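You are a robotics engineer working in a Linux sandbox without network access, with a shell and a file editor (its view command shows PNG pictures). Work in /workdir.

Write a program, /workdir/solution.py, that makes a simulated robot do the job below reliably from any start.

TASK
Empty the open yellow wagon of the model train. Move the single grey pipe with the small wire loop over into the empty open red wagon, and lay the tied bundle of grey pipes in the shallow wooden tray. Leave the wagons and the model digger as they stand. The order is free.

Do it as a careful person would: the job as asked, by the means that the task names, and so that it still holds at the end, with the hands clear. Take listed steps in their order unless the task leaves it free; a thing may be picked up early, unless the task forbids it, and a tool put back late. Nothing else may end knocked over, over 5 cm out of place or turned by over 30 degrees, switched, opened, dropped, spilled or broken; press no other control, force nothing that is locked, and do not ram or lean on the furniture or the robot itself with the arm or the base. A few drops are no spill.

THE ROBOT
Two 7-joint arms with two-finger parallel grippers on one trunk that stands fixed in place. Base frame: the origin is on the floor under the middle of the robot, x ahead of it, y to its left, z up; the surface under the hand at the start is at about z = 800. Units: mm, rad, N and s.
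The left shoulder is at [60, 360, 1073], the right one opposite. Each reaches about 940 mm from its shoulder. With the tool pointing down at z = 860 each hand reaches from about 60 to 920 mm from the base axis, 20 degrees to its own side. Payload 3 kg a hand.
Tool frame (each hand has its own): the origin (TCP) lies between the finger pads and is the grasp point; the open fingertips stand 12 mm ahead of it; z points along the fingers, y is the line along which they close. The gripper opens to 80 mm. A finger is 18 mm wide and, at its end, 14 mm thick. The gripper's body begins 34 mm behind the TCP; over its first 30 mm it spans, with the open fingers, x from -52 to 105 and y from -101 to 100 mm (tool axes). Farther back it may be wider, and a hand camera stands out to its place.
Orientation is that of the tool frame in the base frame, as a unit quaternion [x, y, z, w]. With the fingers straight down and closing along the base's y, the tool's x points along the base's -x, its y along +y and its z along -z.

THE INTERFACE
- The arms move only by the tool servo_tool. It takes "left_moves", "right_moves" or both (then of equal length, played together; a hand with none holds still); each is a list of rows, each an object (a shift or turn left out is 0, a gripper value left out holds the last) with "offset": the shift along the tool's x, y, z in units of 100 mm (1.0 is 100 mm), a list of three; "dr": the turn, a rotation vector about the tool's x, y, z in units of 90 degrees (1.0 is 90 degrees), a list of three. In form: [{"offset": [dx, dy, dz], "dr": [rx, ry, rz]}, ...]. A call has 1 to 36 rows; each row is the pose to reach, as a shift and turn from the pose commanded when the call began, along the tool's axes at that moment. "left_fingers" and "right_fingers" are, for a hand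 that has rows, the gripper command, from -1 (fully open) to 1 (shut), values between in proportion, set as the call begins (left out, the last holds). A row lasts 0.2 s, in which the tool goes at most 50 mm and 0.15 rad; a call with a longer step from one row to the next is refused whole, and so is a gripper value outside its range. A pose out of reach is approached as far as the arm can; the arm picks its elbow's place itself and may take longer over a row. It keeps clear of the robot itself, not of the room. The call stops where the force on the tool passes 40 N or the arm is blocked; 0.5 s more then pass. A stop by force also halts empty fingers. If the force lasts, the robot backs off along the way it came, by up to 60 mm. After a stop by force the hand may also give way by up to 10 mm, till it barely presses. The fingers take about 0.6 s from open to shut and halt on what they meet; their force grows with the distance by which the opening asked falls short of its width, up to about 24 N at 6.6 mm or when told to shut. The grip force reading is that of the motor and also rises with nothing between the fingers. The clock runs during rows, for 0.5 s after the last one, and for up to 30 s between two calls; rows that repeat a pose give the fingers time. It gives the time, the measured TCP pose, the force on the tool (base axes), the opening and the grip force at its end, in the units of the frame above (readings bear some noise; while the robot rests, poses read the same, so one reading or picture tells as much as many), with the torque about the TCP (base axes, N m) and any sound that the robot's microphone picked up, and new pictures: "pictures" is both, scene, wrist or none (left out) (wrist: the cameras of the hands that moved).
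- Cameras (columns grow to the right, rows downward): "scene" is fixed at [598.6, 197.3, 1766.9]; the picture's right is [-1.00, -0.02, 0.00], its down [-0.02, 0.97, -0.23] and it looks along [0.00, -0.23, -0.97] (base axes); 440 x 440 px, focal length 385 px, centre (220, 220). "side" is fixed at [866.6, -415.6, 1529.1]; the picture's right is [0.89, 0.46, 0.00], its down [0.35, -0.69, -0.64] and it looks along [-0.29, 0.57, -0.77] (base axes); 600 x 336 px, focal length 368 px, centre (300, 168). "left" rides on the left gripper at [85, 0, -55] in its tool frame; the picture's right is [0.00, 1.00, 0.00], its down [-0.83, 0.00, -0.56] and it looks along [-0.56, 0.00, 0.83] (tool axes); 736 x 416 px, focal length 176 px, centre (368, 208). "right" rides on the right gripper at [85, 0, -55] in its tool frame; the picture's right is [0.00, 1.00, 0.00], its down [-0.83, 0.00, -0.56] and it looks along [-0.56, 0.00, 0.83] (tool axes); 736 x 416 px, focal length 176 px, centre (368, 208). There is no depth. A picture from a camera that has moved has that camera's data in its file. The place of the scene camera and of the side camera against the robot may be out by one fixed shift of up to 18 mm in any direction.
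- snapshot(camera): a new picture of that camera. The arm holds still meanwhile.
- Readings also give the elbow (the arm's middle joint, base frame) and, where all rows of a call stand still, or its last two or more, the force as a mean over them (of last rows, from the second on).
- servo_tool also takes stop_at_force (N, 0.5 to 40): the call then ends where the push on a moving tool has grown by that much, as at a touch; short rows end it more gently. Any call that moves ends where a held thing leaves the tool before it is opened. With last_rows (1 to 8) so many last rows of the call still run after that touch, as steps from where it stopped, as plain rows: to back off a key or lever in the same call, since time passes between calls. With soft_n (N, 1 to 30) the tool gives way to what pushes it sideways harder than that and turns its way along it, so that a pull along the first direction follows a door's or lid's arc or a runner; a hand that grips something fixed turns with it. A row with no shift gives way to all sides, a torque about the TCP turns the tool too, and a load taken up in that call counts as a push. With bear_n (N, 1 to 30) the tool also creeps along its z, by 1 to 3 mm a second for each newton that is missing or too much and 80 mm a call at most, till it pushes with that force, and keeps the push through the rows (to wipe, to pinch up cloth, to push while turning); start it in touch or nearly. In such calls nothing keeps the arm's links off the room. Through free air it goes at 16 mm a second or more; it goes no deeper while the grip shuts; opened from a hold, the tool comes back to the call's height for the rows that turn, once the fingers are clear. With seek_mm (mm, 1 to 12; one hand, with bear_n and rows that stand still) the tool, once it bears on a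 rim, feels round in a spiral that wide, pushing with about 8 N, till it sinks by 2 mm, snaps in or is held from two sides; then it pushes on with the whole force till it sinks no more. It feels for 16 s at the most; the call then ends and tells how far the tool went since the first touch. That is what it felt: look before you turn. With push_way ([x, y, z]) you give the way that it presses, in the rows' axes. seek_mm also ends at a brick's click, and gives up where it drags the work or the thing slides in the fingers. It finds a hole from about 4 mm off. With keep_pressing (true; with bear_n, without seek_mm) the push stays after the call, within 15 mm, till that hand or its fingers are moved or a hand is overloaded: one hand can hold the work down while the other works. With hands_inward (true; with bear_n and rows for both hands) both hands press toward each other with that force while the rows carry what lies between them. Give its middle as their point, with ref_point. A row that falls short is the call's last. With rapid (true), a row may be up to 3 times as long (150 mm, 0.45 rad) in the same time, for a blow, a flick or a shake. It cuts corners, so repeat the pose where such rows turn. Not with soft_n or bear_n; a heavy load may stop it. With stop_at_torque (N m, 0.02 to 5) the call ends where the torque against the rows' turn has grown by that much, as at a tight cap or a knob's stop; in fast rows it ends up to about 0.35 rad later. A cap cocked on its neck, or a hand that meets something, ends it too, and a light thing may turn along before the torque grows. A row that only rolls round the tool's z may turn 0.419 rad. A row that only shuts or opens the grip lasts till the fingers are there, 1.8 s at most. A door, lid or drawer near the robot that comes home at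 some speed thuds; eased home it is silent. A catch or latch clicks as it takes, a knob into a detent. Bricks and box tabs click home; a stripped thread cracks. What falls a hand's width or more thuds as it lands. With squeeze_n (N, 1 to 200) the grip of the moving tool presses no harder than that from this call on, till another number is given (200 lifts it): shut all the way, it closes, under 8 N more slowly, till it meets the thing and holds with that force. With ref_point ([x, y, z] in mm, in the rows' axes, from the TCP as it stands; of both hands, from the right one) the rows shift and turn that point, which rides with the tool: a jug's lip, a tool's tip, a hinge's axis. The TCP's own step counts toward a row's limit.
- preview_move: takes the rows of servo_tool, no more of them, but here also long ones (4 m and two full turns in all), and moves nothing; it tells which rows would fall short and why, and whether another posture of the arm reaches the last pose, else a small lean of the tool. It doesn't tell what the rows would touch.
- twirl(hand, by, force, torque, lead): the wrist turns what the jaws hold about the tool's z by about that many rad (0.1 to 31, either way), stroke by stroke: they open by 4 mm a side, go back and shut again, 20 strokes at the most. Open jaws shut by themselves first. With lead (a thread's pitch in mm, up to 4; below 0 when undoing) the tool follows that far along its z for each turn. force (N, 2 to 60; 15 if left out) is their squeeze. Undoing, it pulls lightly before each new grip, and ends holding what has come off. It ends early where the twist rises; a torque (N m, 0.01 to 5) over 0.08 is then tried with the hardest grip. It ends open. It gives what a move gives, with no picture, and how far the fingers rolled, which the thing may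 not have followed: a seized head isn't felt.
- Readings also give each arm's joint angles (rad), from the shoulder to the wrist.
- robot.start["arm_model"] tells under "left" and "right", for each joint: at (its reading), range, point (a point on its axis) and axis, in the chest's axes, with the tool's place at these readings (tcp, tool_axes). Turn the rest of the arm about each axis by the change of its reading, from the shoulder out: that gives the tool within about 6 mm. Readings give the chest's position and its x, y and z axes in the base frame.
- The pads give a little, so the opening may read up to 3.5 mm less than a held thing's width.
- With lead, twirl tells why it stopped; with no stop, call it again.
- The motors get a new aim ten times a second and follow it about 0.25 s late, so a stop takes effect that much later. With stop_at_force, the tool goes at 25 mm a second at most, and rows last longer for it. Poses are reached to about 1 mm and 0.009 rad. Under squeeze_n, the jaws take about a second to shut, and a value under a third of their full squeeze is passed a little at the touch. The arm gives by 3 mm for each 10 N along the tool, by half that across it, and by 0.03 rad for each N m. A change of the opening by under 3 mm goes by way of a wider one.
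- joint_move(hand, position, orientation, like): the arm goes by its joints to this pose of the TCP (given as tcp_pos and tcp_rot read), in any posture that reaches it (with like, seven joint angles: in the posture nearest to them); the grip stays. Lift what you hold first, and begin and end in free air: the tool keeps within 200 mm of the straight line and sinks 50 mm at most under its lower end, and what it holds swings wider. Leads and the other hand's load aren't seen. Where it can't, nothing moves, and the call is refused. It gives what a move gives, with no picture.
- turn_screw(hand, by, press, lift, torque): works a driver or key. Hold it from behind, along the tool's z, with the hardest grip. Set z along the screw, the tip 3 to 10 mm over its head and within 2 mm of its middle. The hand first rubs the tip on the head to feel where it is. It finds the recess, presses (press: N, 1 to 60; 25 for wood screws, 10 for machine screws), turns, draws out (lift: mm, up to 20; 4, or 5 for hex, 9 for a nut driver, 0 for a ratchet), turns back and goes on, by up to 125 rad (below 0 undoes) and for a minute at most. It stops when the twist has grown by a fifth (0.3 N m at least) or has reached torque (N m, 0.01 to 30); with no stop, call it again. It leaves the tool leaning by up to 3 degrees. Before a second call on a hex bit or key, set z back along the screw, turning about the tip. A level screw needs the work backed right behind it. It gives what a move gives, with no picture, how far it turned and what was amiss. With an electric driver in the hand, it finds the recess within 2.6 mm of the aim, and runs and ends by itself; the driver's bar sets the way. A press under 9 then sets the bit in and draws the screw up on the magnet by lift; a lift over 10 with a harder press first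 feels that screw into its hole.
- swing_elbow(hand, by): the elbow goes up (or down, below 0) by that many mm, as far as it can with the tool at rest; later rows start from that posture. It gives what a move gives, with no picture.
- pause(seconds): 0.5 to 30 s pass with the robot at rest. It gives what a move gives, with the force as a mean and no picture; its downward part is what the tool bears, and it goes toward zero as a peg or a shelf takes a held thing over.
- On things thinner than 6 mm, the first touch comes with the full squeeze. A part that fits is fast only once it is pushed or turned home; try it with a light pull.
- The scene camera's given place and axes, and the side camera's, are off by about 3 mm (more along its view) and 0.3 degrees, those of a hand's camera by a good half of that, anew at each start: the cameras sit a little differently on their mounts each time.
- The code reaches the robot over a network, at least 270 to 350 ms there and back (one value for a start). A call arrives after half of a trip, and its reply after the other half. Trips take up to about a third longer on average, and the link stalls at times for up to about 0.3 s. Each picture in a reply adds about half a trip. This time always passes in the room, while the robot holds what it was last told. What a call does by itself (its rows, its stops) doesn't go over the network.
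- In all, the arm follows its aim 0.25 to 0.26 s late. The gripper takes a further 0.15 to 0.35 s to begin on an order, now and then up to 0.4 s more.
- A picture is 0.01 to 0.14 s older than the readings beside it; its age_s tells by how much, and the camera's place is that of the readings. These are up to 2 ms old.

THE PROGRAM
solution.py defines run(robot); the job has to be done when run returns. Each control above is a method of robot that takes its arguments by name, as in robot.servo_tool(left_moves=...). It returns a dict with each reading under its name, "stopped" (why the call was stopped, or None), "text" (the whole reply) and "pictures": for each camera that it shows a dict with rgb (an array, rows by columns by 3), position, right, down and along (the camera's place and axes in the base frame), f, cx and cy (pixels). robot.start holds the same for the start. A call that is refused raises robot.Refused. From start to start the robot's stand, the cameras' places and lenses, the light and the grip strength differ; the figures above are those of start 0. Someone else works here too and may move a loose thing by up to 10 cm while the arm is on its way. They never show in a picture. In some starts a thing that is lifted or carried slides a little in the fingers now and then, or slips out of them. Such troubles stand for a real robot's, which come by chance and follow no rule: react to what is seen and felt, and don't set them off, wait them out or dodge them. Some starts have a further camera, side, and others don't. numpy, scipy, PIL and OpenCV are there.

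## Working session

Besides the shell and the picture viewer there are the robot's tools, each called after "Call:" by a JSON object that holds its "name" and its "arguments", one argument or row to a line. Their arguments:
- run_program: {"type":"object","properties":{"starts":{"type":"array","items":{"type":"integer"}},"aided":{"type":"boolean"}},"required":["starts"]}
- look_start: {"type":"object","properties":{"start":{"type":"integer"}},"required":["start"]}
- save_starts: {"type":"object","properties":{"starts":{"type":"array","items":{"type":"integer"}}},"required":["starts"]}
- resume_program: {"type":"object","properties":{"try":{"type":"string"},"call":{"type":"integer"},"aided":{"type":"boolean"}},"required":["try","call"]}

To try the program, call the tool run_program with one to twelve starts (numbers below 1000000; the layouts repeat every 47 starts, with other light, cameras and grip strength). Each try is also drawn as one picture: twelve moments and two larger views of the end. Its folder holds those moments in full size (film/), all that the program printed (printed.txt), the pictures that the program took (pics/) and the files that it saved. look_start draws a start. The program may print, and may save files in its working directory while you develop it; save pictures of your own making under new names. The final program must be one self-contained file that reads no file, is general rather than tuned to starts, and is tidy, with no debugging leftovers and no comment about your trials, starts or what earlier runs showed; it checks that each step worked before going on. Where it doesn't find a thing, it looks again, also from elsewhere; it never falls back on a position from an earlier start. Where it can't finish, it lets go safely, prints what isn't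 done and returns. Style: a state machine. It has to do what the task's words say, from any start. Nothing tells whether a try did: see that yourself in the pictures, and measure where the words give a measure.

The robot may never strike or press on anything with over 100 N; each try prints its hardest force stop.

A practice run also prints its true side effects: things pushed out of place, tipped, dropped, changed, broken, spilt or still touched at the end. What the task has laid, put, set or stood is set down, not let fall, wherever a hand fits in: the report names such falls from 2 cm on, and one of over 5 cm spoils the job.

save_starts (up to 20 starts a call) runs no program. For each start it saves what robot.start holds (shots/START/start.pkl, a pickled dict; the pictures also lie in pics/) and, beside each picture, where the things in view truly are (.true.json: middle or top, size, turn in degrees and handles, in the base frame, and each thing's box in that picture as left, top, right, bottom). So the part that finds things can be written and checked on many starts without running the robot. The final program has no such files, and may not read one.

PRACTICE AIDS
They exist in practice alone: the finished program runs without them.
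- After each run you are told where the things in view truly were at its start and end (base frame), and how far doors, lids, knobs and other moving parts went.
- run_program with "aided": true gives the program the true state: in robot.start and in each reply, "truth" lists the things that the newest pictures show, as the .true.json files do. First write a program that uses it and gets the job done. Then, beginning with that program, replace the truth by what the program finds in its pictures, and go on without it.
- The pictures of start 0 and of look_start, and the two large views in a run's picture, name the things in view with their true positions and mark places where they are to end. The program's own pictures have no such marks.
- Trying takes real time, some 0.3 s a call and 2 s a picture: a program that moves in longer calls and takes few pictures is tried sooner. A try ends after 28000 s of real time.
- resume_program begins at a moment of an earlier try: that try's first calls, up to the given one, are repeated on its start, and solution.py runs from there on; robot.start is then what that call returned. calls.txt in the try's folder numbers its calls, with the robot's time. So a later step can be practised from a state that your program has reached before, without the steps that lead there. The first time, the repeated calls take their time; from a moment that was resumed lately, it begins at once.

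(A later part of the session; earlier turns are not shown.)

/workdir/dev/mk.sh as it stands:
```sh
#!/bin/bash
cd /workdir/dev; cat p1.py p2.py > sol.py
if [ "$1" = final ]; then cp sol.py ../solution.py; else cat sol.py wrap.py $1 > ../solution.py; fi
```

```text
truly, at the start (base frame, mm): pipe with the small wire loop middle [763.0, 245.0, 871.0], turned -90.0 degrees; red wagon bed top [744.0, -76.0, 852.0], turned -90.0 degrees; tied bundle of pipes middle [727.0, 233.0, 872.0], turned -90.0 degrees; pipe tray top [500.0, -100.0, 803.0], turned -90.0 degrees; lifting hook middle [758.0, -57.0, 983.0], turned to -0.0 degrees (shut 0.0, open 70.0); bucket link middle [770.0, -60.0, 1012.0], turned to 0.0 degrees (shut 0.0, open 80.0); digger coupler middle [777.0, -61.0, 996.0], turned to -0.0 degrees (shut 0.0, open 22.0); bucket rocker middle [782.0, -63.0, 1019.0], turned to -0.0 degrees (shut 0.0, open 80.0); brown digger bucket middle [781.0, -63.0, 969.0], turned -117.0 degrees; servo push rod middle [800.0, -82.0, 1043.0], turned to 0.0 degrees (shut 0.0, open 80.0); red wagon coupling loop middle [744.0, -222.0, 833.0], turned to -0.0 degrees (shut 0.0, open 50.0); red wagon first wheelset middle [744.0, -191.0, 823.0], turned to 0.0 degrees (shut 0.0, open 360.0); red wagon second wheelset middle [744.0, -138.0, 823.0], turned to 0.0 degrees (shut 0.0, open 360.0); digger stick middle [821.0, -73.0, 1053.0], turned to -0.0 degrees (shut 0.0, open 28.0); red wagon middle [744.0, -75.0, 840.0], turned -90.0 degrees; pipe tray middle [500.0, -100.0, 810.0], turned -90.0 degrees
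truly, at the end (base frame, mm): pipe with the small wire loop middle [750.0, -69.0, 869.0], turned -90.0 degrees; red wagon bed top [744.0, -77.0, 852.0], turned -90.0 degrees; tied bundle of pipes middle [501.0, -100.0, 820.0], turned -90.0 degrees; pipe tray top [500.0, -100.0, 803.0], turned -90.0 degrees; lifting hook middle [758.0, -57.0, 983.0], turned to -0.0 degrees (shut 0.0, open 70.0); pipe tray middle [500.0, -100.0, 810.0], turned -90.0 degrees; bucket link middle [770.0, -60.0, 1012.0], turned to 0.0 degrees (shut 0.0, open 80.0); yellow wagon middle [744.0, 228.0, 840.0], turned -90.0 degrees; digger coupler middle [777.0, -61.0, 996.0], turned to -0.0 degrees (shut 0.0, open 22.0); bucket rocker middle [782.0, -63.0, 1019.0], turned to -0.0 degrees (shut 0.0, open 80.0); yellow wagon coupling loop middle [744.0, 81.0, 833.0], turned to -0.0 degrees (shut 0.0, open 50.0); yellow wagon first wheelset middle [744.0, 112.0, 823.0], turned to 0.7 degrees (shut 0.0, open 360.0); brown digger bucket middle [781.0, -63.0, 969.0], turned -117.0 degrees; red wagon fourth wheelset middle [744.0, 38.0, 823.0], turned to 0.8 degrees (shut 0.0, open 360.0); servo push rod middle [800.0, -82.0, 1043.0], turned to 0.0 degrees (shut 0.0, open 80.0); yellow wagon third wheelset middle [744.0, 289.0, 823.0], turned to 0.6 degrees (shut 0.0, open 360.0)
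truly, parts that move: lifting hook turns from 0 (shut) to 70 (open) degrees: -0 at the start, -0 to -0 on the way, -0 at the end; bucket link turns from 0 (shut) to 80 (open) degrees: 0 at the start, 0 to 0 on the way, 0 at the end; digger coupler turns from 0 (shut) to 22 (open) degrees: -0 at the start, -0 to -0 on the way, -0 at the end; bucket rocker turns from 0 (shut) to 80 (open) degrees: -0 at the start, -0 to -0 on the way, -0 at the end; servo push rod turns from 0 (shut) to 80 (open) degrees: 0 at the start, 0 to 0 on the way, 0 at the end; red wagon coupling loop turns from 0 (shut) to 50 (open) degrees: -0 at the start, -0 to -0 on the way, -0 at the end; red wagon first wheelset turns from 0 (shut) to 360 (open) degrees: 0 at the start, 0 to 0.8 on the way, 0.8 at the end; red wagon second wheelset turns from 0 (shut) to 360 (open) degrees: 0 at the start, 0 to 0.8 on the way, 0.8 at the end
Trouble: the tied bundle slipped out of the fingers.
Trouble: the tied bundle slipped out of the fingers.

start 107: the program ran to its end; ended at 211 s after 100 calls; force stops 0; side effects: none; picture: runs/026_start107/film.png
truly, at the start (base frame, mm): pipe with the small wire loop middle [763.0, 195.0, 871.0], turned -90.0 degrees; red wagon bed top [744.0, -126.0, 852.0], turned -90.0 degrees; tied bundle of pipes middle [727.0, 183.0, 872.0], turned -90.0 degrees; pipe tray top [500.0, -150.0, 803.0], turned -90.0 degrees; bucket link middle [770.0, -110.0, 1012.0], turned to 0.0 degrees (shut 0.0, open 80.0); lifting hook middle [758.0, -107.0, 983.0], turned to -0.0 degrees (shut 0.0, open 70.0); bucket rocker middle [782.0, -113.0, 1019.0], turned to -0.0 degrees (shut 0.0, open 80.0); digger coupler middle [777.0, -111.0, 996.0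], turned to -0.0 degrees (shut 0.0, open 22.0); servo push rod middle [800.0, -132.0, 1043.0], turned to 0.0 degrees (shut 0.0, open 80.0); brown digger bucket middle [781.0, -113.0, 969.0], turned -117.0 degrees; digger stick middle [821.0, -123.0, 1053.0], turned to -0.0 degrees (shut 0.0, open 28.0); red wagon coupling loop middle [744.0, -272.0, 833.0], turned to -0.0 degrees (shut 0.0, open 50.0); red wagon first wheelset middle [744.0, -241.0, 823.0], turned to 0.0 degrees (shut 0.0, open 360.0); red wagon middle [744.0, -125.0, 840.0], turned -90.0 degrees; digger boom middle [867.0, -134.0, 991.0], turned to 20.0 degrees (shut 0.0, open 24.0); pipe tray middle [500.0, -150.0, 810.0], turned -90.0 degrees
truly, at the end (base frame, mm): pipe with the small wire loop middle [737.0, -114.0, 871.0], turned -90.0 degrees; red wagon bed top [744.0, -126.0, 852.0], turned -90.0 degrees; tied bundle of pipes middle [500.0, -149.0, 824.0], turned -89.0 degrees; pipe tray top [500.0, -150.0, 803.0], turned -90.0 degrees; yellow wagon middle [744.0, 178.0, 840.0], turned -90.0 degrees; yellow wagon first wheelset middle [744.0, 62.0, 823.0], turned to -0.4 degrees (shut 0.0, open 360.0); yellow wagon third wheelset middle [744.0, 239.0, 823.0], turned to -0.4 degrees (shut 0.0, open 360.0); yellow wagon coupling loop middle [744.0, 32.0, 833.0], turned to -0.0 degrees (shut 0.0, open 50.0); bucket link middle [770.0, -110.0, 1012.0], turned to 0.0 degrees (shut 0.0, open 80.0); pipe tray middle [500.0, -150.0, 810.0], turned -90.0 degrees; digger coupler middle [777.0, -111.0, 996.0], turned to -0.0 degrees (shut 0.0, open 22.0); bucket rocker middle [782.0, -113.0, 1019.0], turned to -0.0 degrees (shut 0.0, open 80.0); red wagon fourth wheelset middle [744.0, -12.0, 823.0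], turned to 0.6 degrees (shut 0.0, open 360.0); brown digger bucket middle [781.0, -113.0, 969.0], turned -117.0 degrees
truly, parts that move: bucket link turns from 0 (shut) to 80 (open) degrees: 0 at the start, 0 to 0 on the way, 0 at the end; lifting hook turns from 0 (shut) to 70 (open) degrees: -0 at the start, -0 to -0 on the way, -0 at the end; bucket rocker turns from 0 (shut) to 80 (open) degrees: -0 at the start, -0 to -0 on the way, -0 at the end; digger coupler turns from 0 (shut) to 22 (open) degrees: -0 at the start, -0 to -0 on the way, -0 at the end; servo push rod turns from 0 (shut) to 80 (open) degrees: 0 at the start, 0 to 0 on the way, 0 at the end; digger stick turns from 0 (shut) to 28 (open) degrees: -0 at the start, -0 to -0 on the way, -0 at the end; red wagon coupling loop turns from 0 (shut) to 50 (open) degrees: -0 at the start, -0 to -0 on the way, -0 at the end; red wagon first wheelset turns from 0 (shut) to 360 (open) degrees: 0 at the start, 0 to 0.6 on the way, 0.6 at the end

start 108: the program ran to its end; ended at 291 s after 140 calls; force stops 0; side effects: none; picture: runs/026_start108/film.png
truly, at the start (base frame, mm): pipe with the small wire loop middle [663.0, 245.0, 871.0], turned -90.0 degrees; red wagon bed top [644.0, -76.0, 852.0], turned -90.0 degrees; tied bundle of pipes middle [627.0, 233.0, 872.0], turned -90.0 degrees; pipe tray top [400.0, -100.0, 803.0], turned -90.0 degrees; servo push rod middle [700.0, -82.0, 1043.0], turned to 0.0 degrees (shut 0.0, open 80.0); digger stick middle [721.0, -73.0, 1053.0], turned to -0.0 degrees (shut 0.0, open 28.0); bucket rocker middle [682.0, -63.0, 1019.0], turned to -0.0 degrees (shut 0.0, open 80.0); bucket link middle [670.0, -60.0, 1012.0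], turned to 0.0 degrees (shut 0.0, open 80.0); digger coupler middle [677.0, -61.0, 996.0], turned to -0.0 degrees (shut 0.0, open 22.0); lifting hook middle [658.0, -57.0, 983.0], turned to -0.0 degrees (shut 0.0, open 70.0); brown digger bucket middle [681.0, -63.0, 969.0], turned -117.0 degrees; digger boom middle [767.0, -84.0, 991.0], turned to 20.0 degrees (shut 0.0, open 24.0); yellow wagon middle [644.0, 228.0, 840.0], turned -90.0 degrees; red wagon coupling loop middle [644.0, -221.0, 833.0], turned to -0.0 degrees (shut 0.0, open 50.0); model yard hut middle [741.0, 264.0, 875.0], turned -90.0 degrees; red wagon middle [644.0, -75.0, 840.0], turned -90.0 degrees
truly, at the end (base frame, mm): pipe with the small wire loop middle [636.0, -65.0, 871.0], turned -90.0 degrees; red wagon bed top [644.0, -77.0, 852.0], turned -90.0 degrees; tied bundle of pipes middle [402.0, -100.0, 824.0], turned -89.0 degrees; pipe tray top [400.0, -100.0, 803.0], turned -90.0 degrees; lifting hook middle [658.0, -57.0, 983.0], turned to -0.0 degrees (shut 0.0, open 70.0); bucket link middle [670.0, -60.0, 1012.0], turned to 0.0 degrees (shut 0.0, open 80.0); bucket rocker middle [682.0, -63.0, 1019.0], turned to -0.0 degrees (shut 0.0, open 80.0); digger coupler middle [677.0, -61.0, 996.0], turned to -0.0 degrees (shut 0.0, open 22.0); yellow wagon middle [644.0, 228.0, 840.0], turned -90.0 degrees; brown digger bucket middle [681.0, -63.0, 969.0], turned -117.0 degrees; yellow wagon coupling loop middle [644.0, 82.0, 833.0], turned to -0.0 degrees (shut 0.0, open 50.0); yellow wagon first wheelset middle [644.0, 112.0, 823.0], turned to -0.2 degrees (shut 0.0, open 360.0); servo push rod middle [700.0, -82.0, 1043.0], turned to 0.0 degrees (shut 0.0, open 80.0); digger stick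 middle [721.0, -73.0, 1053.0], turned to -0.0 degrees (shut 0.0, open 28.0); red wagon fourth wheelset middle [644.0, 37.0, 823.0], turned to 4.1 degrees (shut 0.0, open 360.0); green locomotive middle [644.0, -619.0, 871.0], turned -90.0 degrees
truly, parts that move: servo push rod turns from 0 (shut) to 80 (open) degrees: 0 at the start, 0 to 0 on the way, 0 at the end; digger stick turns from 0 (shut) to 28 (open) degrees: -0 at the start, -0 to -0 on the way, -0 at the end; bucket rocker turns from 0 (shut) to 80 (open) degrees: -0 at the start, -0 to -0 on the way, -0 at the end; bucket link turns from 0 (shut) to 80 (open) degrees: 0 at the start, 0 to 0 on the way, 0 at the end; digger coupler turns from 0 (shut) to 22 (open) degrees: -0 at the start, -0 to -0 on the way, -0 at the end; lifting hook turns from 0 (shut) to 70 (open) degrees: -0 at the start, -0 to -0 on the way, -0 at the end; digger boom turns from 0 (shut) to 24 (open) degrees: 20 at the start, 20 to 20 on the way, 20 at the end; red wagon coupling loop turns from 0 (shut) to 50 (open) degrees: -0 at the start, -0 to -0 on the way, -0 at the end
Trouble: the tied bundle slipped out of the fingers.
Trouble: the tied bundle slipped out of the fingers.

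start 109: the program ran to its end; ended at 211 s after 103 calls; force stops 0; side effects: none; picture: runs/026_start109/film.png
truly, at the start (base frame, mm): pipe with the small wire loop middle [713.0, 245.0, 871.0], turned -90.0 degrees; red wagon bed top [694.0, -76.0, 852.0], turned -90.0 degrees; tied bundle of pipes middle [677.0, 233.0, 872.0], turned -90.0 degrees; pipe tray top [450.0, -100.0, 803.0], turned -90.0 degrees; servo push rod middle [750.0, -82.0, 1043.0], turned to 0.0 degrees (shut 0.0, open 80.0); bucket link middle [720.0, -60.0, 1012.0], turned to 0.0 degrees (shut 0.0, open 80.0); bucket rocker middle [732.0, -63.0, 1019.0], turned to -0.0 degrees (shut 0.0, open 80.0); digger stick middle [771.0, -73.0, 1053.0], turned to -0.0 degrees (shut 0.0, open 28.0); digger coupler middle [727.0, -61.0, 996.0], turned to -0.0 degrees (shut 0.0, open 22.0); lifting hook middle [708.0, -57.0, 983.0], turned to -0.0 degrees (shut 0.0, open 70.0); brown digger bucket middle [731.0, -63.0, 969.0], turned -117.0 degrees; yellow wagon middle [694.0, 228.0, 840.0], turned -90.0 degrees; model yard hut middle [791.0, 264.0, 875.0], turned -90.0 degrees; digger boom middle [817.0, -84.0, 991.0], turned to 20.0 degrees (shut 0.0, open 24.0); yellow wagon first wheelset middle [694.0, 112.0, 823.0], turned to -0.0 degrees (shut 0.0, open 360.0); red wagon coupling loop middle [694.0, -222.0, 833.0], turned to -0.0 degrees (shut 0.0, open 50.0)
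truly, at the end (base frame, mm): pipe with the small wire loop middle [685.0, -66.0, 871.0], turned -90.0 degrees; red wagon bed top [694.0, -77.0, 852.0], turned -90.0 degrees; tied bundle of pipes middle [450.0, -100.0, 824.0], turned -90.0 degrees; pipe tray top [450.0, -100.0, 803.0], turned -90.0 degrees; bucket link middle [720.0, -60.0, 1012.0], turned to 0.0 degrees (shut 0.0, open 80.0); yellow wagon middle [694.0, 228.0, 840.0], turned -90.0 degrees; bucket rocker middle [732.0, -63.0, 1019.0], turned to -0.0 degrees (shut 0.0, open 80.0); digger coupler middle [727.0, -61.0, 996.0], turned to -0.0 degrees (shut 0.0, open 22.0); yellow wagon coupling loop middle [694.0, 82.0, 833.0], turned to -0.0 degrees (shut 0.0, open 50.0); brown digger bucket middle [731.0, -63.0, 969.0], turned -117.0 degrees; yellow wagon first wheelset middle [694.0, 112.0, 823.0], turned to -0.3 degrees (shut 0.0, open 360.0); servo push rod middle [750.0, -82.0, 1043.0], turned to 0.0 degrees (shut 0.0, open 80.0); red wagon fourth wheelset middle [694.0, 37.0, 823.0], turned to 2.1 degrees (shut 0.0, open 360.0); pipe tray middle [450.0, -100.0, 810.0], turned -90.0 degrees; digger stick middle [771.0, -73.0, 1053.0], turned to -0.0 degrees (shut 0.0, open 28.0); green locomotive middle [694.0, -619.0, 871.0], turned -90.0 degrees
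truly, parts that move: servo push rod turns from 0 (shut) to 80 (open) degrees: 0 at the start, 0 to 0 on the way, 0 at the end; bucket link turns from 0 (shut) to 80 (open) degrees: 0 at the start, 0 to 0 on the way, 0 at the end; bucket rocker turns from 0 (shut) to 80 (open) degrees: -0 at the start, -0 to -0 on the way, -0 at the end; digger stick turns from 0 (shut) to 28 (open) degrees: -0 at the start, -0 to -0 on the way, -0 at the end; digger coupler turns from 0 (shut) to 22 (open) degrees: -0 at the start, -0 to -0 on the way, -0 at the end; lifting hook turns from 0 (shut) to 70 (open) degrees: -0 at the start, -0 to -0 on the way, -0 at the end; digger boom turns from 0 (shut) to 24 (open) degrees: 20 at the start, 20 to 20 on the way, 20 at the end; yellow wagon first wheelset turns from 0 (shut) to 360 (open) degrees: -0 at the start, -0.3 to -0 on the way, -0.3 at the end

start 110: the program ran to its end; ended at 213 s after 102 calls; force stops 0; side effects: none; picture: runs/026_start110/film.png
truly, at the start (base frame, mm): pipe with the small wire loop middle [713.0, 195.0, 871.0], turned -90.0 degrees; red wagon bed top [694.0, -126.0, 852.0], turned -90.0 degrees; tied bundle of pipes middle [677.0, 183.0, 872.0], turned -90.0 degrees; pipe tray top [450.0, -150.0, 803.0], turned -90.0 degrees; servo push rod middle [750.0, -132.0, 1043.0], turned to 0.0 degrees (shut 0.0, open 80.0); bucket link middle [720.0, -110.0, 1012.0], turned to 0.0 degrees (shut 0.0, open 80.0); bucket rocker middle [732.0, -113.0, 1019.0], turned to -0.0 degrees (shut 0.0, open 80.0); servo horn middle [771.0, -136.0, 1061.0], turned to -0.0 degrees (shut 0.0, open 80.0); digger coupler middle [727.0, -111.0, 996.0], turned to -0.0 degrees (shut 0.0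, open 22.0); lifting hook middle [708.0, -107.0, 983.0], turned to -0.0 degrees (shut 0.0, open 70.0); digger stick middle [771.0, -123.0, 1053.0], turned to -0.0 degrees (shut 0.0, open 28.0); brown digger bucket middle [731.0, -113.0, 969.0], turned -117.0 degrees; stick servo horn middle [804.0, -131.0, 1048.0], turned to -0.0 degrees (shut 0.0, open 80.0); stick push rod middle [806.0, -130.0, 1073.0], turned to 0.0 degrees (shut 0.0, open 80.0); digger boom middle [817.0, -134.0, 991.0], turned to 20.0 degrees (shut 0.0, open 24.0); red wagon coupling loop middle [694.0, -272.0, 833.0], turned to -0.0 degrees (shut 0.0, open 50.0)
truly, at the end (base frame, mm): pipe with the small wire loop middle [687.0, -115.0, 871.0], turned -90.0 degrees; red wagon bed top [694.0, -126.0, 852.0], turned -90.0 degrees; tied bundle of pipes middle [452.0, -150.0, 824.0], turned -90.0 degrees; pipe tray top [450.0, -150.0, 803.0], turned -90.0 degrees; yellow wagon middle [694.0, 178.0, 840.0], turned -90.0 degrees; yellow wagon first wheelset middle [694.0, 63.0, 823.0], turned to -1.5 degrees (shut 0.0, open 360.0); bucket link middle [720.0, -110.0, 1012.0], turned to 0.0 degrees (shut 0.0, open 80.0); bucket rocker middle [732.0, -113.0, 1019.0], turned to -0.0 degrees (shut 0.0, open 80.0); digger coupler middle [727.0, -111.0, 996.0], turned to -0.0 degrees (shut 0.0, open 22.0); brown digger bucket middle [731.0, -113.0, 969.0], turned -117.0 degrees; red wagon fourth wheelset middle [694.0, -12.0, 823.0], turned to -2.7 degrees (shut 0.0, open 360.0); servo push rod middle [750.0, -132.0, 1043.0], turned to 0.0 degrees (shut 0.0, open 80.0); model yard hut middle [791.0, 214.0, 875.0], turned -90.0 degrees; pipe tray middle [450.0, -150.0, 810.0], turned -90.0 degrees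; digger stick middle [771.0, -123.0, 1053.0], turned to -0.0 degrees (shut 0.0, open 28.0); green locomotive middle [694.0, -669.0, 871.0], turned -90.0 degrees
truly, parts that move: servo push rod turns from 0 (shut) to 80 (open) degrees: 0 at the start, 0 to 0 on the way, 0 at the end; bucket link turns from 0 (shut) to 80 (open) degrees: 0 at the start, 0 to 0 on the way, 0 at the end; bucket rocker turns from 0 (shut) to 80 (open) degrees: -0 at the start, -0 to -0 on the way, -0 at the end; servo horn turns from 0 (shut) to 80 (open) degrees: -0 at the start, -0 to -0 on the way, -0 at the end; digger coupler turns from 0 (shut) to 22 (open) degrees: -0 at the start, -0 to -0 on the way, -0 at the end; lifting hook turns from 0 (shut) to 70 (open) degrees: -0 at the start, -0 to -0 on the way, -0 at the end; digger stick turns from 0 (shut) to 28 (open) degrees: -0 at the start, -0 to -0 on the way, -0 at the end; stick servo horn turns from 0 (shut) to 80 (open) degrees: -0 at the start, -0 to -0 on the way, -0 at the end

start 111: the program ran to its end; ended at 253 s after 117 calls; force stops 0; side effects: none; picture: runs/026_start111/film.png
truly, at the start (base frame, mm): pipe with the small wire loop middle [663.0, 195.0, 871.0], turned -90.0 degrees; red wagon bed top [644.0, -126.0, 852.0], turned -90.0 degrees; tied bundle of pipes middle [627.0, 184.0, 872.0], turned -90.0 degrees; pipe tray top [400.0, -150.0, 803.0], turned -90.0 degrees; lifting hook middle [658.0, -107.0, 983.0], turned to -0.0 degrees (shut 0.0, open 70.0); bucket link middle [670.0, -109.0, 1012.0], turned to 0.0 degrees (shut 0.0, open 80.0); brown digger bucket middle [681.0, -112.0, 969.0], turned -117.0 degrees; digger coupler middle [677.0, -111.0, 996.0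], turned to -0.0 degrees (shut 0.0, open 22.0); bucket rocker middle [682.0, -112.0, 1019.0], turned to -0.0 degrees (shut 0.0, open 80.0); model yard hut middle [741.0, 214.0, 875.0], turned -90.0 degrees; yellow wagon middle [644.0, 178.0, 840.0], turned -90.0 degrees; yellow wagon fourth wheelset middle [644.0, 291.0, 823.0], turned to -0.0 degrees (shut 0.0, open 360.0); yellow wagon third wheelset middle [644.0, 239.0, 823.0], turned to -0.0 degrees (shut 0.0, open 360.0); servo push rod middle [700.0, -132.0, 1043.0], turned to 0.0 degrees (shut 0.0, open 80.0); red wagon middle [644.0, -125.0, 840.0], turned -90.0 degrees; pipe tray middle [400.0, -150.0, 810.0], turned -90.0 degrees
truly, at the end (base frame, mm): pipe with the small wire loop middle [638.0, -115.0, 871.0], turned -90.0 degrees; red wagon bed top [644.0, -126.0, 852.0], turned -90.0 degrees; tied bundle of pipes middle [401.0, -149.0, 824.0], turned -90.0 degrees; pipe tray top [400.0, -150.0, 803.0], turned -90.0 degrees; yellow wagon middle [644.0, 178.0, 840.0], turned -90.0 degrees; yellow wagon first wheelset middle [644.0, 62.0, 823.0], turned to 0.5 degrees (shut 0.0, open 360.0); yellow wagon coupling loop middle [644.0, 32.0, 833.0], turned to -0.0 degrees (shut 0.0, open 50.0); bucket link middle [670.0, -109.0, 1012.0], turned to 0.0 degrees (shut 0.0, open 80.0); bucket rocker middle [682.0, -112.0, 1019.0], turned to -0.0 degrees (shut 0.0, open 80.0); digger coupler middle [677.0, -111.0, 996.0], turned to -0.0 degrees (shut 0.0, open 22.0); brown digger bucket middle [681.0, -112.0, 969.0], turned -117.0 degrees; red wagon fourth wheelset middle [644.0, -12.0, 823.0], turned to 0.2 degrees (shut 0.0, open 360.0); model yard hut middle [741.0, 214.0, 875.0], turned -90.0 degrees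; servo push rod middle [700.0, -132.0, 1043.0], turned to 0.0 degrees (shut 0.0, open 80.0); digger stick middle [721.0, -123.0, 1053.0], turned to -0.0 degrees (shut 0.0, open 28.0); green locomotive middle [644.0, -669.0, 871.0], turned -90.0 degrees
truly, parts that move: lifting hook turns from 0 (shut) to 70 (open) degrees: -0 at the start, -0 to -0 on the way, -0 at the end; bucket link turns from 0 (shut) to 80 (open) degrees: 0 at the start, 0 to 0 on the way, 0 at the end; digger coupler turns from 0 (shut) to 22 (open) degrees: -0 at the start, -0 to -0 on the way, -0 at the end; bucket rocker turns from 0 (shut) to 80 (open) degrees: -0 at the start, -0 to -0 on the way, -0 at the end; yellow wagon fourth wheelset turns from 0 (shut) to 360 (open) degrees: -0 at the start, -0 to 0.5 on the way, 0.5 at the end; yellow wagon third wheelset turns from 0 (shut) to 360 (open) degrees: -0 at the start, -0 to 0.5 on the way, 0.5 at the end; servo push rod turns from 0 (shut) to 80 (open) degrees: 0 at the start, 0 to 0 on the way, 0 at the end; yellow wagon first wheelset turns from 0 (shut) to 360 (open) degrees: -0 at the start, -0 to 0.5 on the way, 0.5 at the end
Trouble: the looped pipe slipped out of the fingers.
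```

```bash
cd /workdir/dev; python3 summ.py 026
```

```text
026_start100 Su Sc |b: L A G c2 REC L2 |p: L A L A G c6 D L |b: L A G c8 D L |p: L W 
    load 1.26 0.94 0.87 1.21 1.12 1.03 0.86 1.06 1.02 | roll 0 0 | sag 0.75 | cloud 3096 | [84 0 6 0 14 180] spot [11 0] 
026_start101 Su Sc |b: L A G c REC L A G c9 D L |p: L A G c7 D L |b: L W 
    load 1.30 1.33 1.25 1.28 1.08 1.26 | roll 0 | sag 2.0 | cloud 3019 | [84 0 6 0 14 180] spot [11 0] 
026_start102 Su Sc |b: L A G c9 D L |p: L A G c7 D L |b: L W 
    load 1.29 1.14 1.13 0.92 1.15 | roll 0 | sag 2.0 | cloud 3212 |
026_start103 Su Sc |b: L A G c9 D L |p: L A G c7 D L |b: L W 
    load 1.21 1.14 1.20 1.03 1.13 | roll 0 | sag 1.0 | cloud 3006 |
026_start104 Su Sc |b: L A G c4 REC L |p: L A G c7 D L |b: L A G c6 D L |p: L W 
    load 1.35 1.02 1.20 0.96 1.01 1.18 0.97 | roll 0 0 | sag 2.5 | cloud 3085 | [0 0.6 6 0 0 174 ] spot [0 0] 
026_start105 Su Sc |b: L A G c9 D L |p: L A G c7 D L |b: L W 
    load 1.25 1.22 1.16 0.91 1.20 | roll 0 | sag 1.5 | cloud 3271 |
026_start106 Su Sc |b: L A G c REC L A G c3 REC L2 |p: L A G c7 D L |b: L A PULL L A G c7 D L |p: L W 
    load 1.28 1.39 1.01 0.93 1.26 1.07 0.95 1.01 1.16 1.07 | roll 0 0 | sag 4.0 | cloud 3152 | [84 0 6 0 14 180] spot [11 0]  [0 1.6 7.3 0 0 168 ] spot [0 0] 
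026_start107 Su Sc |b: L A G c9 D L |p: L A G c7 D L |b: L W 
    load 1.21 1.27 1.33 1.17 1.26 | roll 0 | sag 0.0 | cloud 3400 |
026_start108 Su Sc |b: L A G c4 REC L2 |p: L A G c7 D L |b: L A G c REC L A G c7 D L |p: L W 
    load 1.25 1.03 0.97 1.15 0.96 0.97 0.99 1.16 0.96 | roll 0 0 | sag 1.0 | cloud 3431 | [0 0.6 6 0 0 174 ] spot [0 0] 
026_start109 Su Sc |b: L A G c9 D L |p: L A G c7 D L |b: L W 
    load 1.17 1.12 1.14 0.96 1.11 | roll 0 | sag 0.25 | cloud 2566 |
026_start110 Su Sc |b: L A G c9 D L |p: L A G c7 D L |b: L W 
    load 1.28 1.08 1.12 0.93 1.11 | roll 0 | sag 0.0 | cloud 3281 |
026_start111 Su Sc |b: L A G c9 D L |p: L A G c2 REC L A G c7 D L |b: L W 
    load 1.29 1.22 1.22 1.20 1.01 1.20 | roll 0 | sag 1.25 | cloud 3111 | [84 0 6 0 14 180] spot [11 8] 
```

View /workdir/runs/026_start106/film.png

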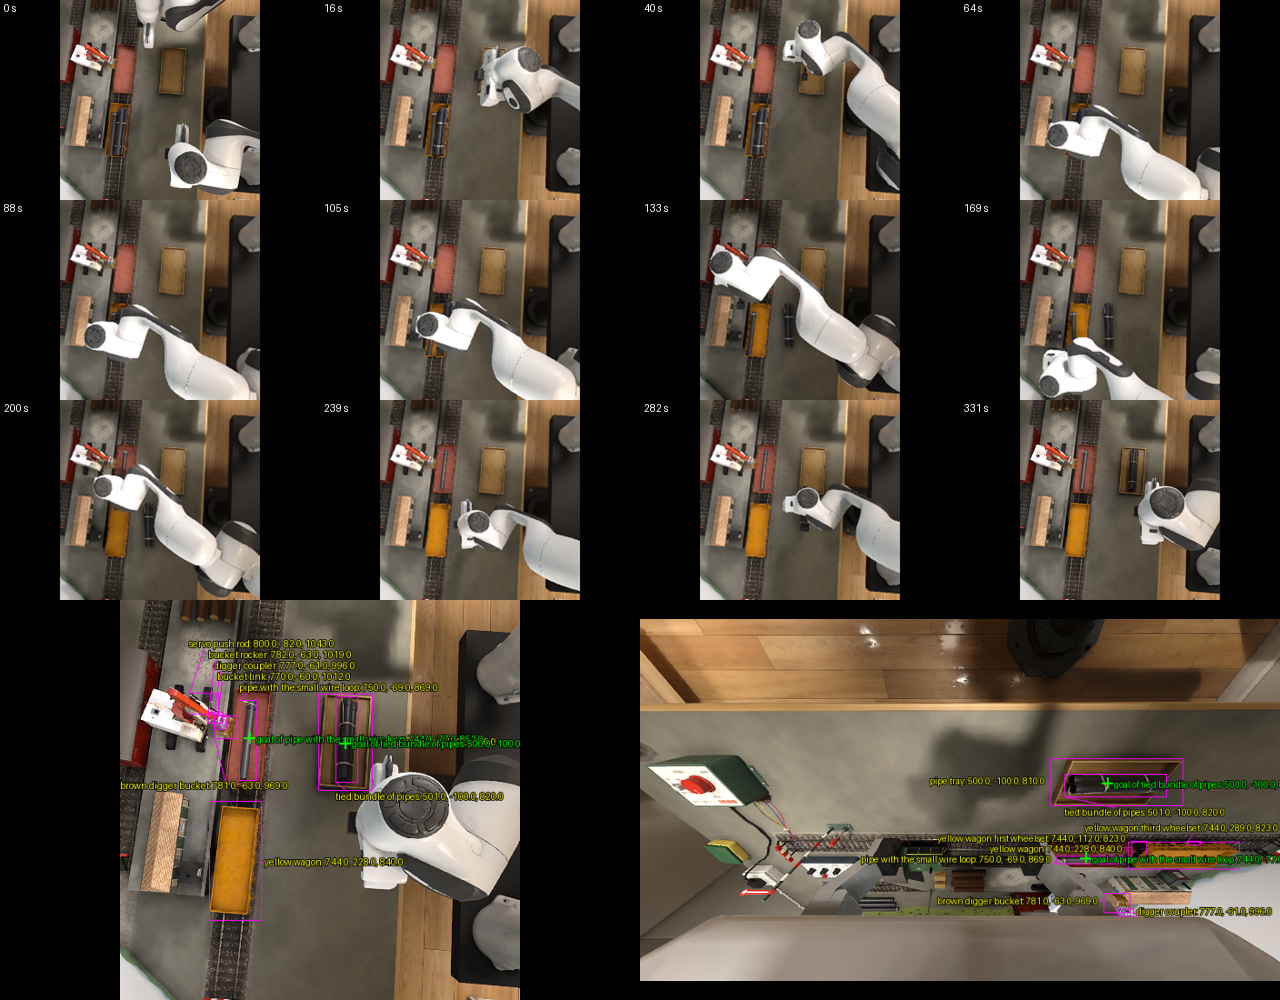

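```bash
cd /workdir/dev; cat inj.py; echo ------; cat inj4.py; echo -----; cat summ.py; cd ../runs; grep -l "looped pipe slipped" */printed.txt | wc -l; ls | wc -l; grep -l "looped pipe slipped" */printed.txt | cut -d/ -f1 | tr '\n' ' '
```

```text
import os, zlib
def prelude(job):
    """Dev only: open the fingers once in mid-carry, to practise the recovery."""
    log('CWD', os.getcwd())
    seed = zlib.crc32(job.robot.start['pictures']['left']['rgb'].tobytes())
    rng = np.random.default_rng(seed)
    todo = {PIPE: int(rng.integers(1, 8))}
    if WHICH == 'both': todo[BUNDLE] = int(rng.integers(1, 9))
    if WHICH == 'bundle': todo = {BUNDLE: int(rng.integers(1, 9))}
    log('INJECT', {k.name: v for k, v in todo.items()})
    carry = Job.carry
    def dropping(self):
        if self.load in todo:
            todo[self.load] -= 1
            if todo[self.load] < 0:
                del todo[self.load]; log('   DROP'); [self.arm.move([self.arm.pose], opening=o, wait=4) for o in (34, 0)]
        return carry(self)
    Job.carry = dropping
    lower = Job.lower
    def lowering(self):
        if self.load in todo:
            del todo[self.load]; log('   DROP'); [self.arm.move([self.arm.pose], opening=o, wait=4) for o in (34, 0)]
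        return lower(self)
    Job.lower = lowering
WHICH = 'both'
------
import os
def prelude(job):
    """Dev only: let a load fall close beside the yellow wagon, to practise the recovery."""
    start = int(os.getcwd().split('start')[-1])
    rng = np.random.default_rng(start)
    todo = {WHICH: True}
    carry = Job.carry
    def dropping(self):
        if todo.get(self.load) and self.arm.pose[2, 3] > 897:
            todo[self.load] = False
            d = [14, 22, 30, 38, 46][start % 5]
            y = self.scene.poses[YELLOW][:3, 3]
            held = self.arm.pose @ inv(self.hold)
            to = frame((y[0] - 47 - d, y[1] - rng.uniform(0, 70), held[2, 3]), 90 + rng.uniform(-7, 7)) @ self.hold
            log('   DROP', d, _show(to))
            self.arm.move([to], step=20); self.arm.move([to], opening=34, wait=4); self.arm.move([to], opening=0, wait=4)
            self.route = [(self.arm.pose @ inv(self.hold), 863)]
        return carry(self)
    Job.carry = dropping
WHICH = BUNDLE
-----
import sys,glob,re,itertools
ab=dict(PARK='',SURVEY='Su',SCAN='Sc',CHOOSE='',LOCATE='L',SEARCH='SEARCH',APPROACH='A',GRIP='G',PULL_CLEAR='PULL',CARRY='c',LOWER='D',STAND_LOOP_UP='ROLL',RECOVER='REC',WITHDRAW='W')
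for d in sorted(glob.glob(f'/workdir/runs/{sys.argv[1]}_start*'),key=lambda d:int(d.split('start')[1])):
    T=open(d+'/out.txt').read().split('\n'); seq=[]; extra=[]; last=None
    for l in T:
        w=l.split(' ')
        if w[0] in ab:
            if len(w)>2 and w[0]=='LOCATE' and w[2]!=last: last=w[2]; seq.append('|'+last[0]+':')
            seq.append(ab[w[0]])
        if 'GRASP' in l: extra.append(re.sub(r'\s+',' ',l.split('way')[0].replace('GRASP','').replace('spot','')).replace('.','').replace('180','').strip() if 0 else re.sub(r'\s+',' ',l.split('way')[0][9:]).replace('. ',' ').replace('.]',']').replace('[ ','['))
    s=''.join(k+(str(n) if n>1 else '')+' ' for k,n in ((k,len(list(g))) for k,g in itertools.groupby(x for x in seq if x)))
    f=lambda key,rx: ' '.join(re.search(rx,l).group(1) for l in T if key in l)
    print(d.split('/')[-1],s)
    print('    load',f('find_load',r'\] (-?[\d.]+)'),'| roll',f('loop_roll',r'loop_roll (\S+)'),'| sag',max([float(x) for x in f(' sag ',r'sag (\S+)').split()] or [0]),'| cloud',f('CLOUD',r'(\d+)'),'|',*[e for e in dict.fromkeys(extra) if e.strip() not in ('[0 0 6 0 0 180] spot [0 0]','[78 0 6 0 14 180] spot [11 8]')])
13
96
016_start17 016_start18 016_start19 016_start20 016_start21 016_start22 018_start25 019_start18 019_start21 019_start28 019_start29 019_start31 026_start111 
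```

```bash
cd /workdir/dev; sed 's/^WHICH = BUNDLE/WHICH = PIPE/; s/self.arm.pose\[2, 3\] > 897/self.arm.pose[2, 3] > 890/' inj4.py > inj5.py; ./mk.sh inj5.py; tail -3 ../solution.py
```

```text
        return carry(self)
    Job.carry = dropping
WHICH = PIPE
```

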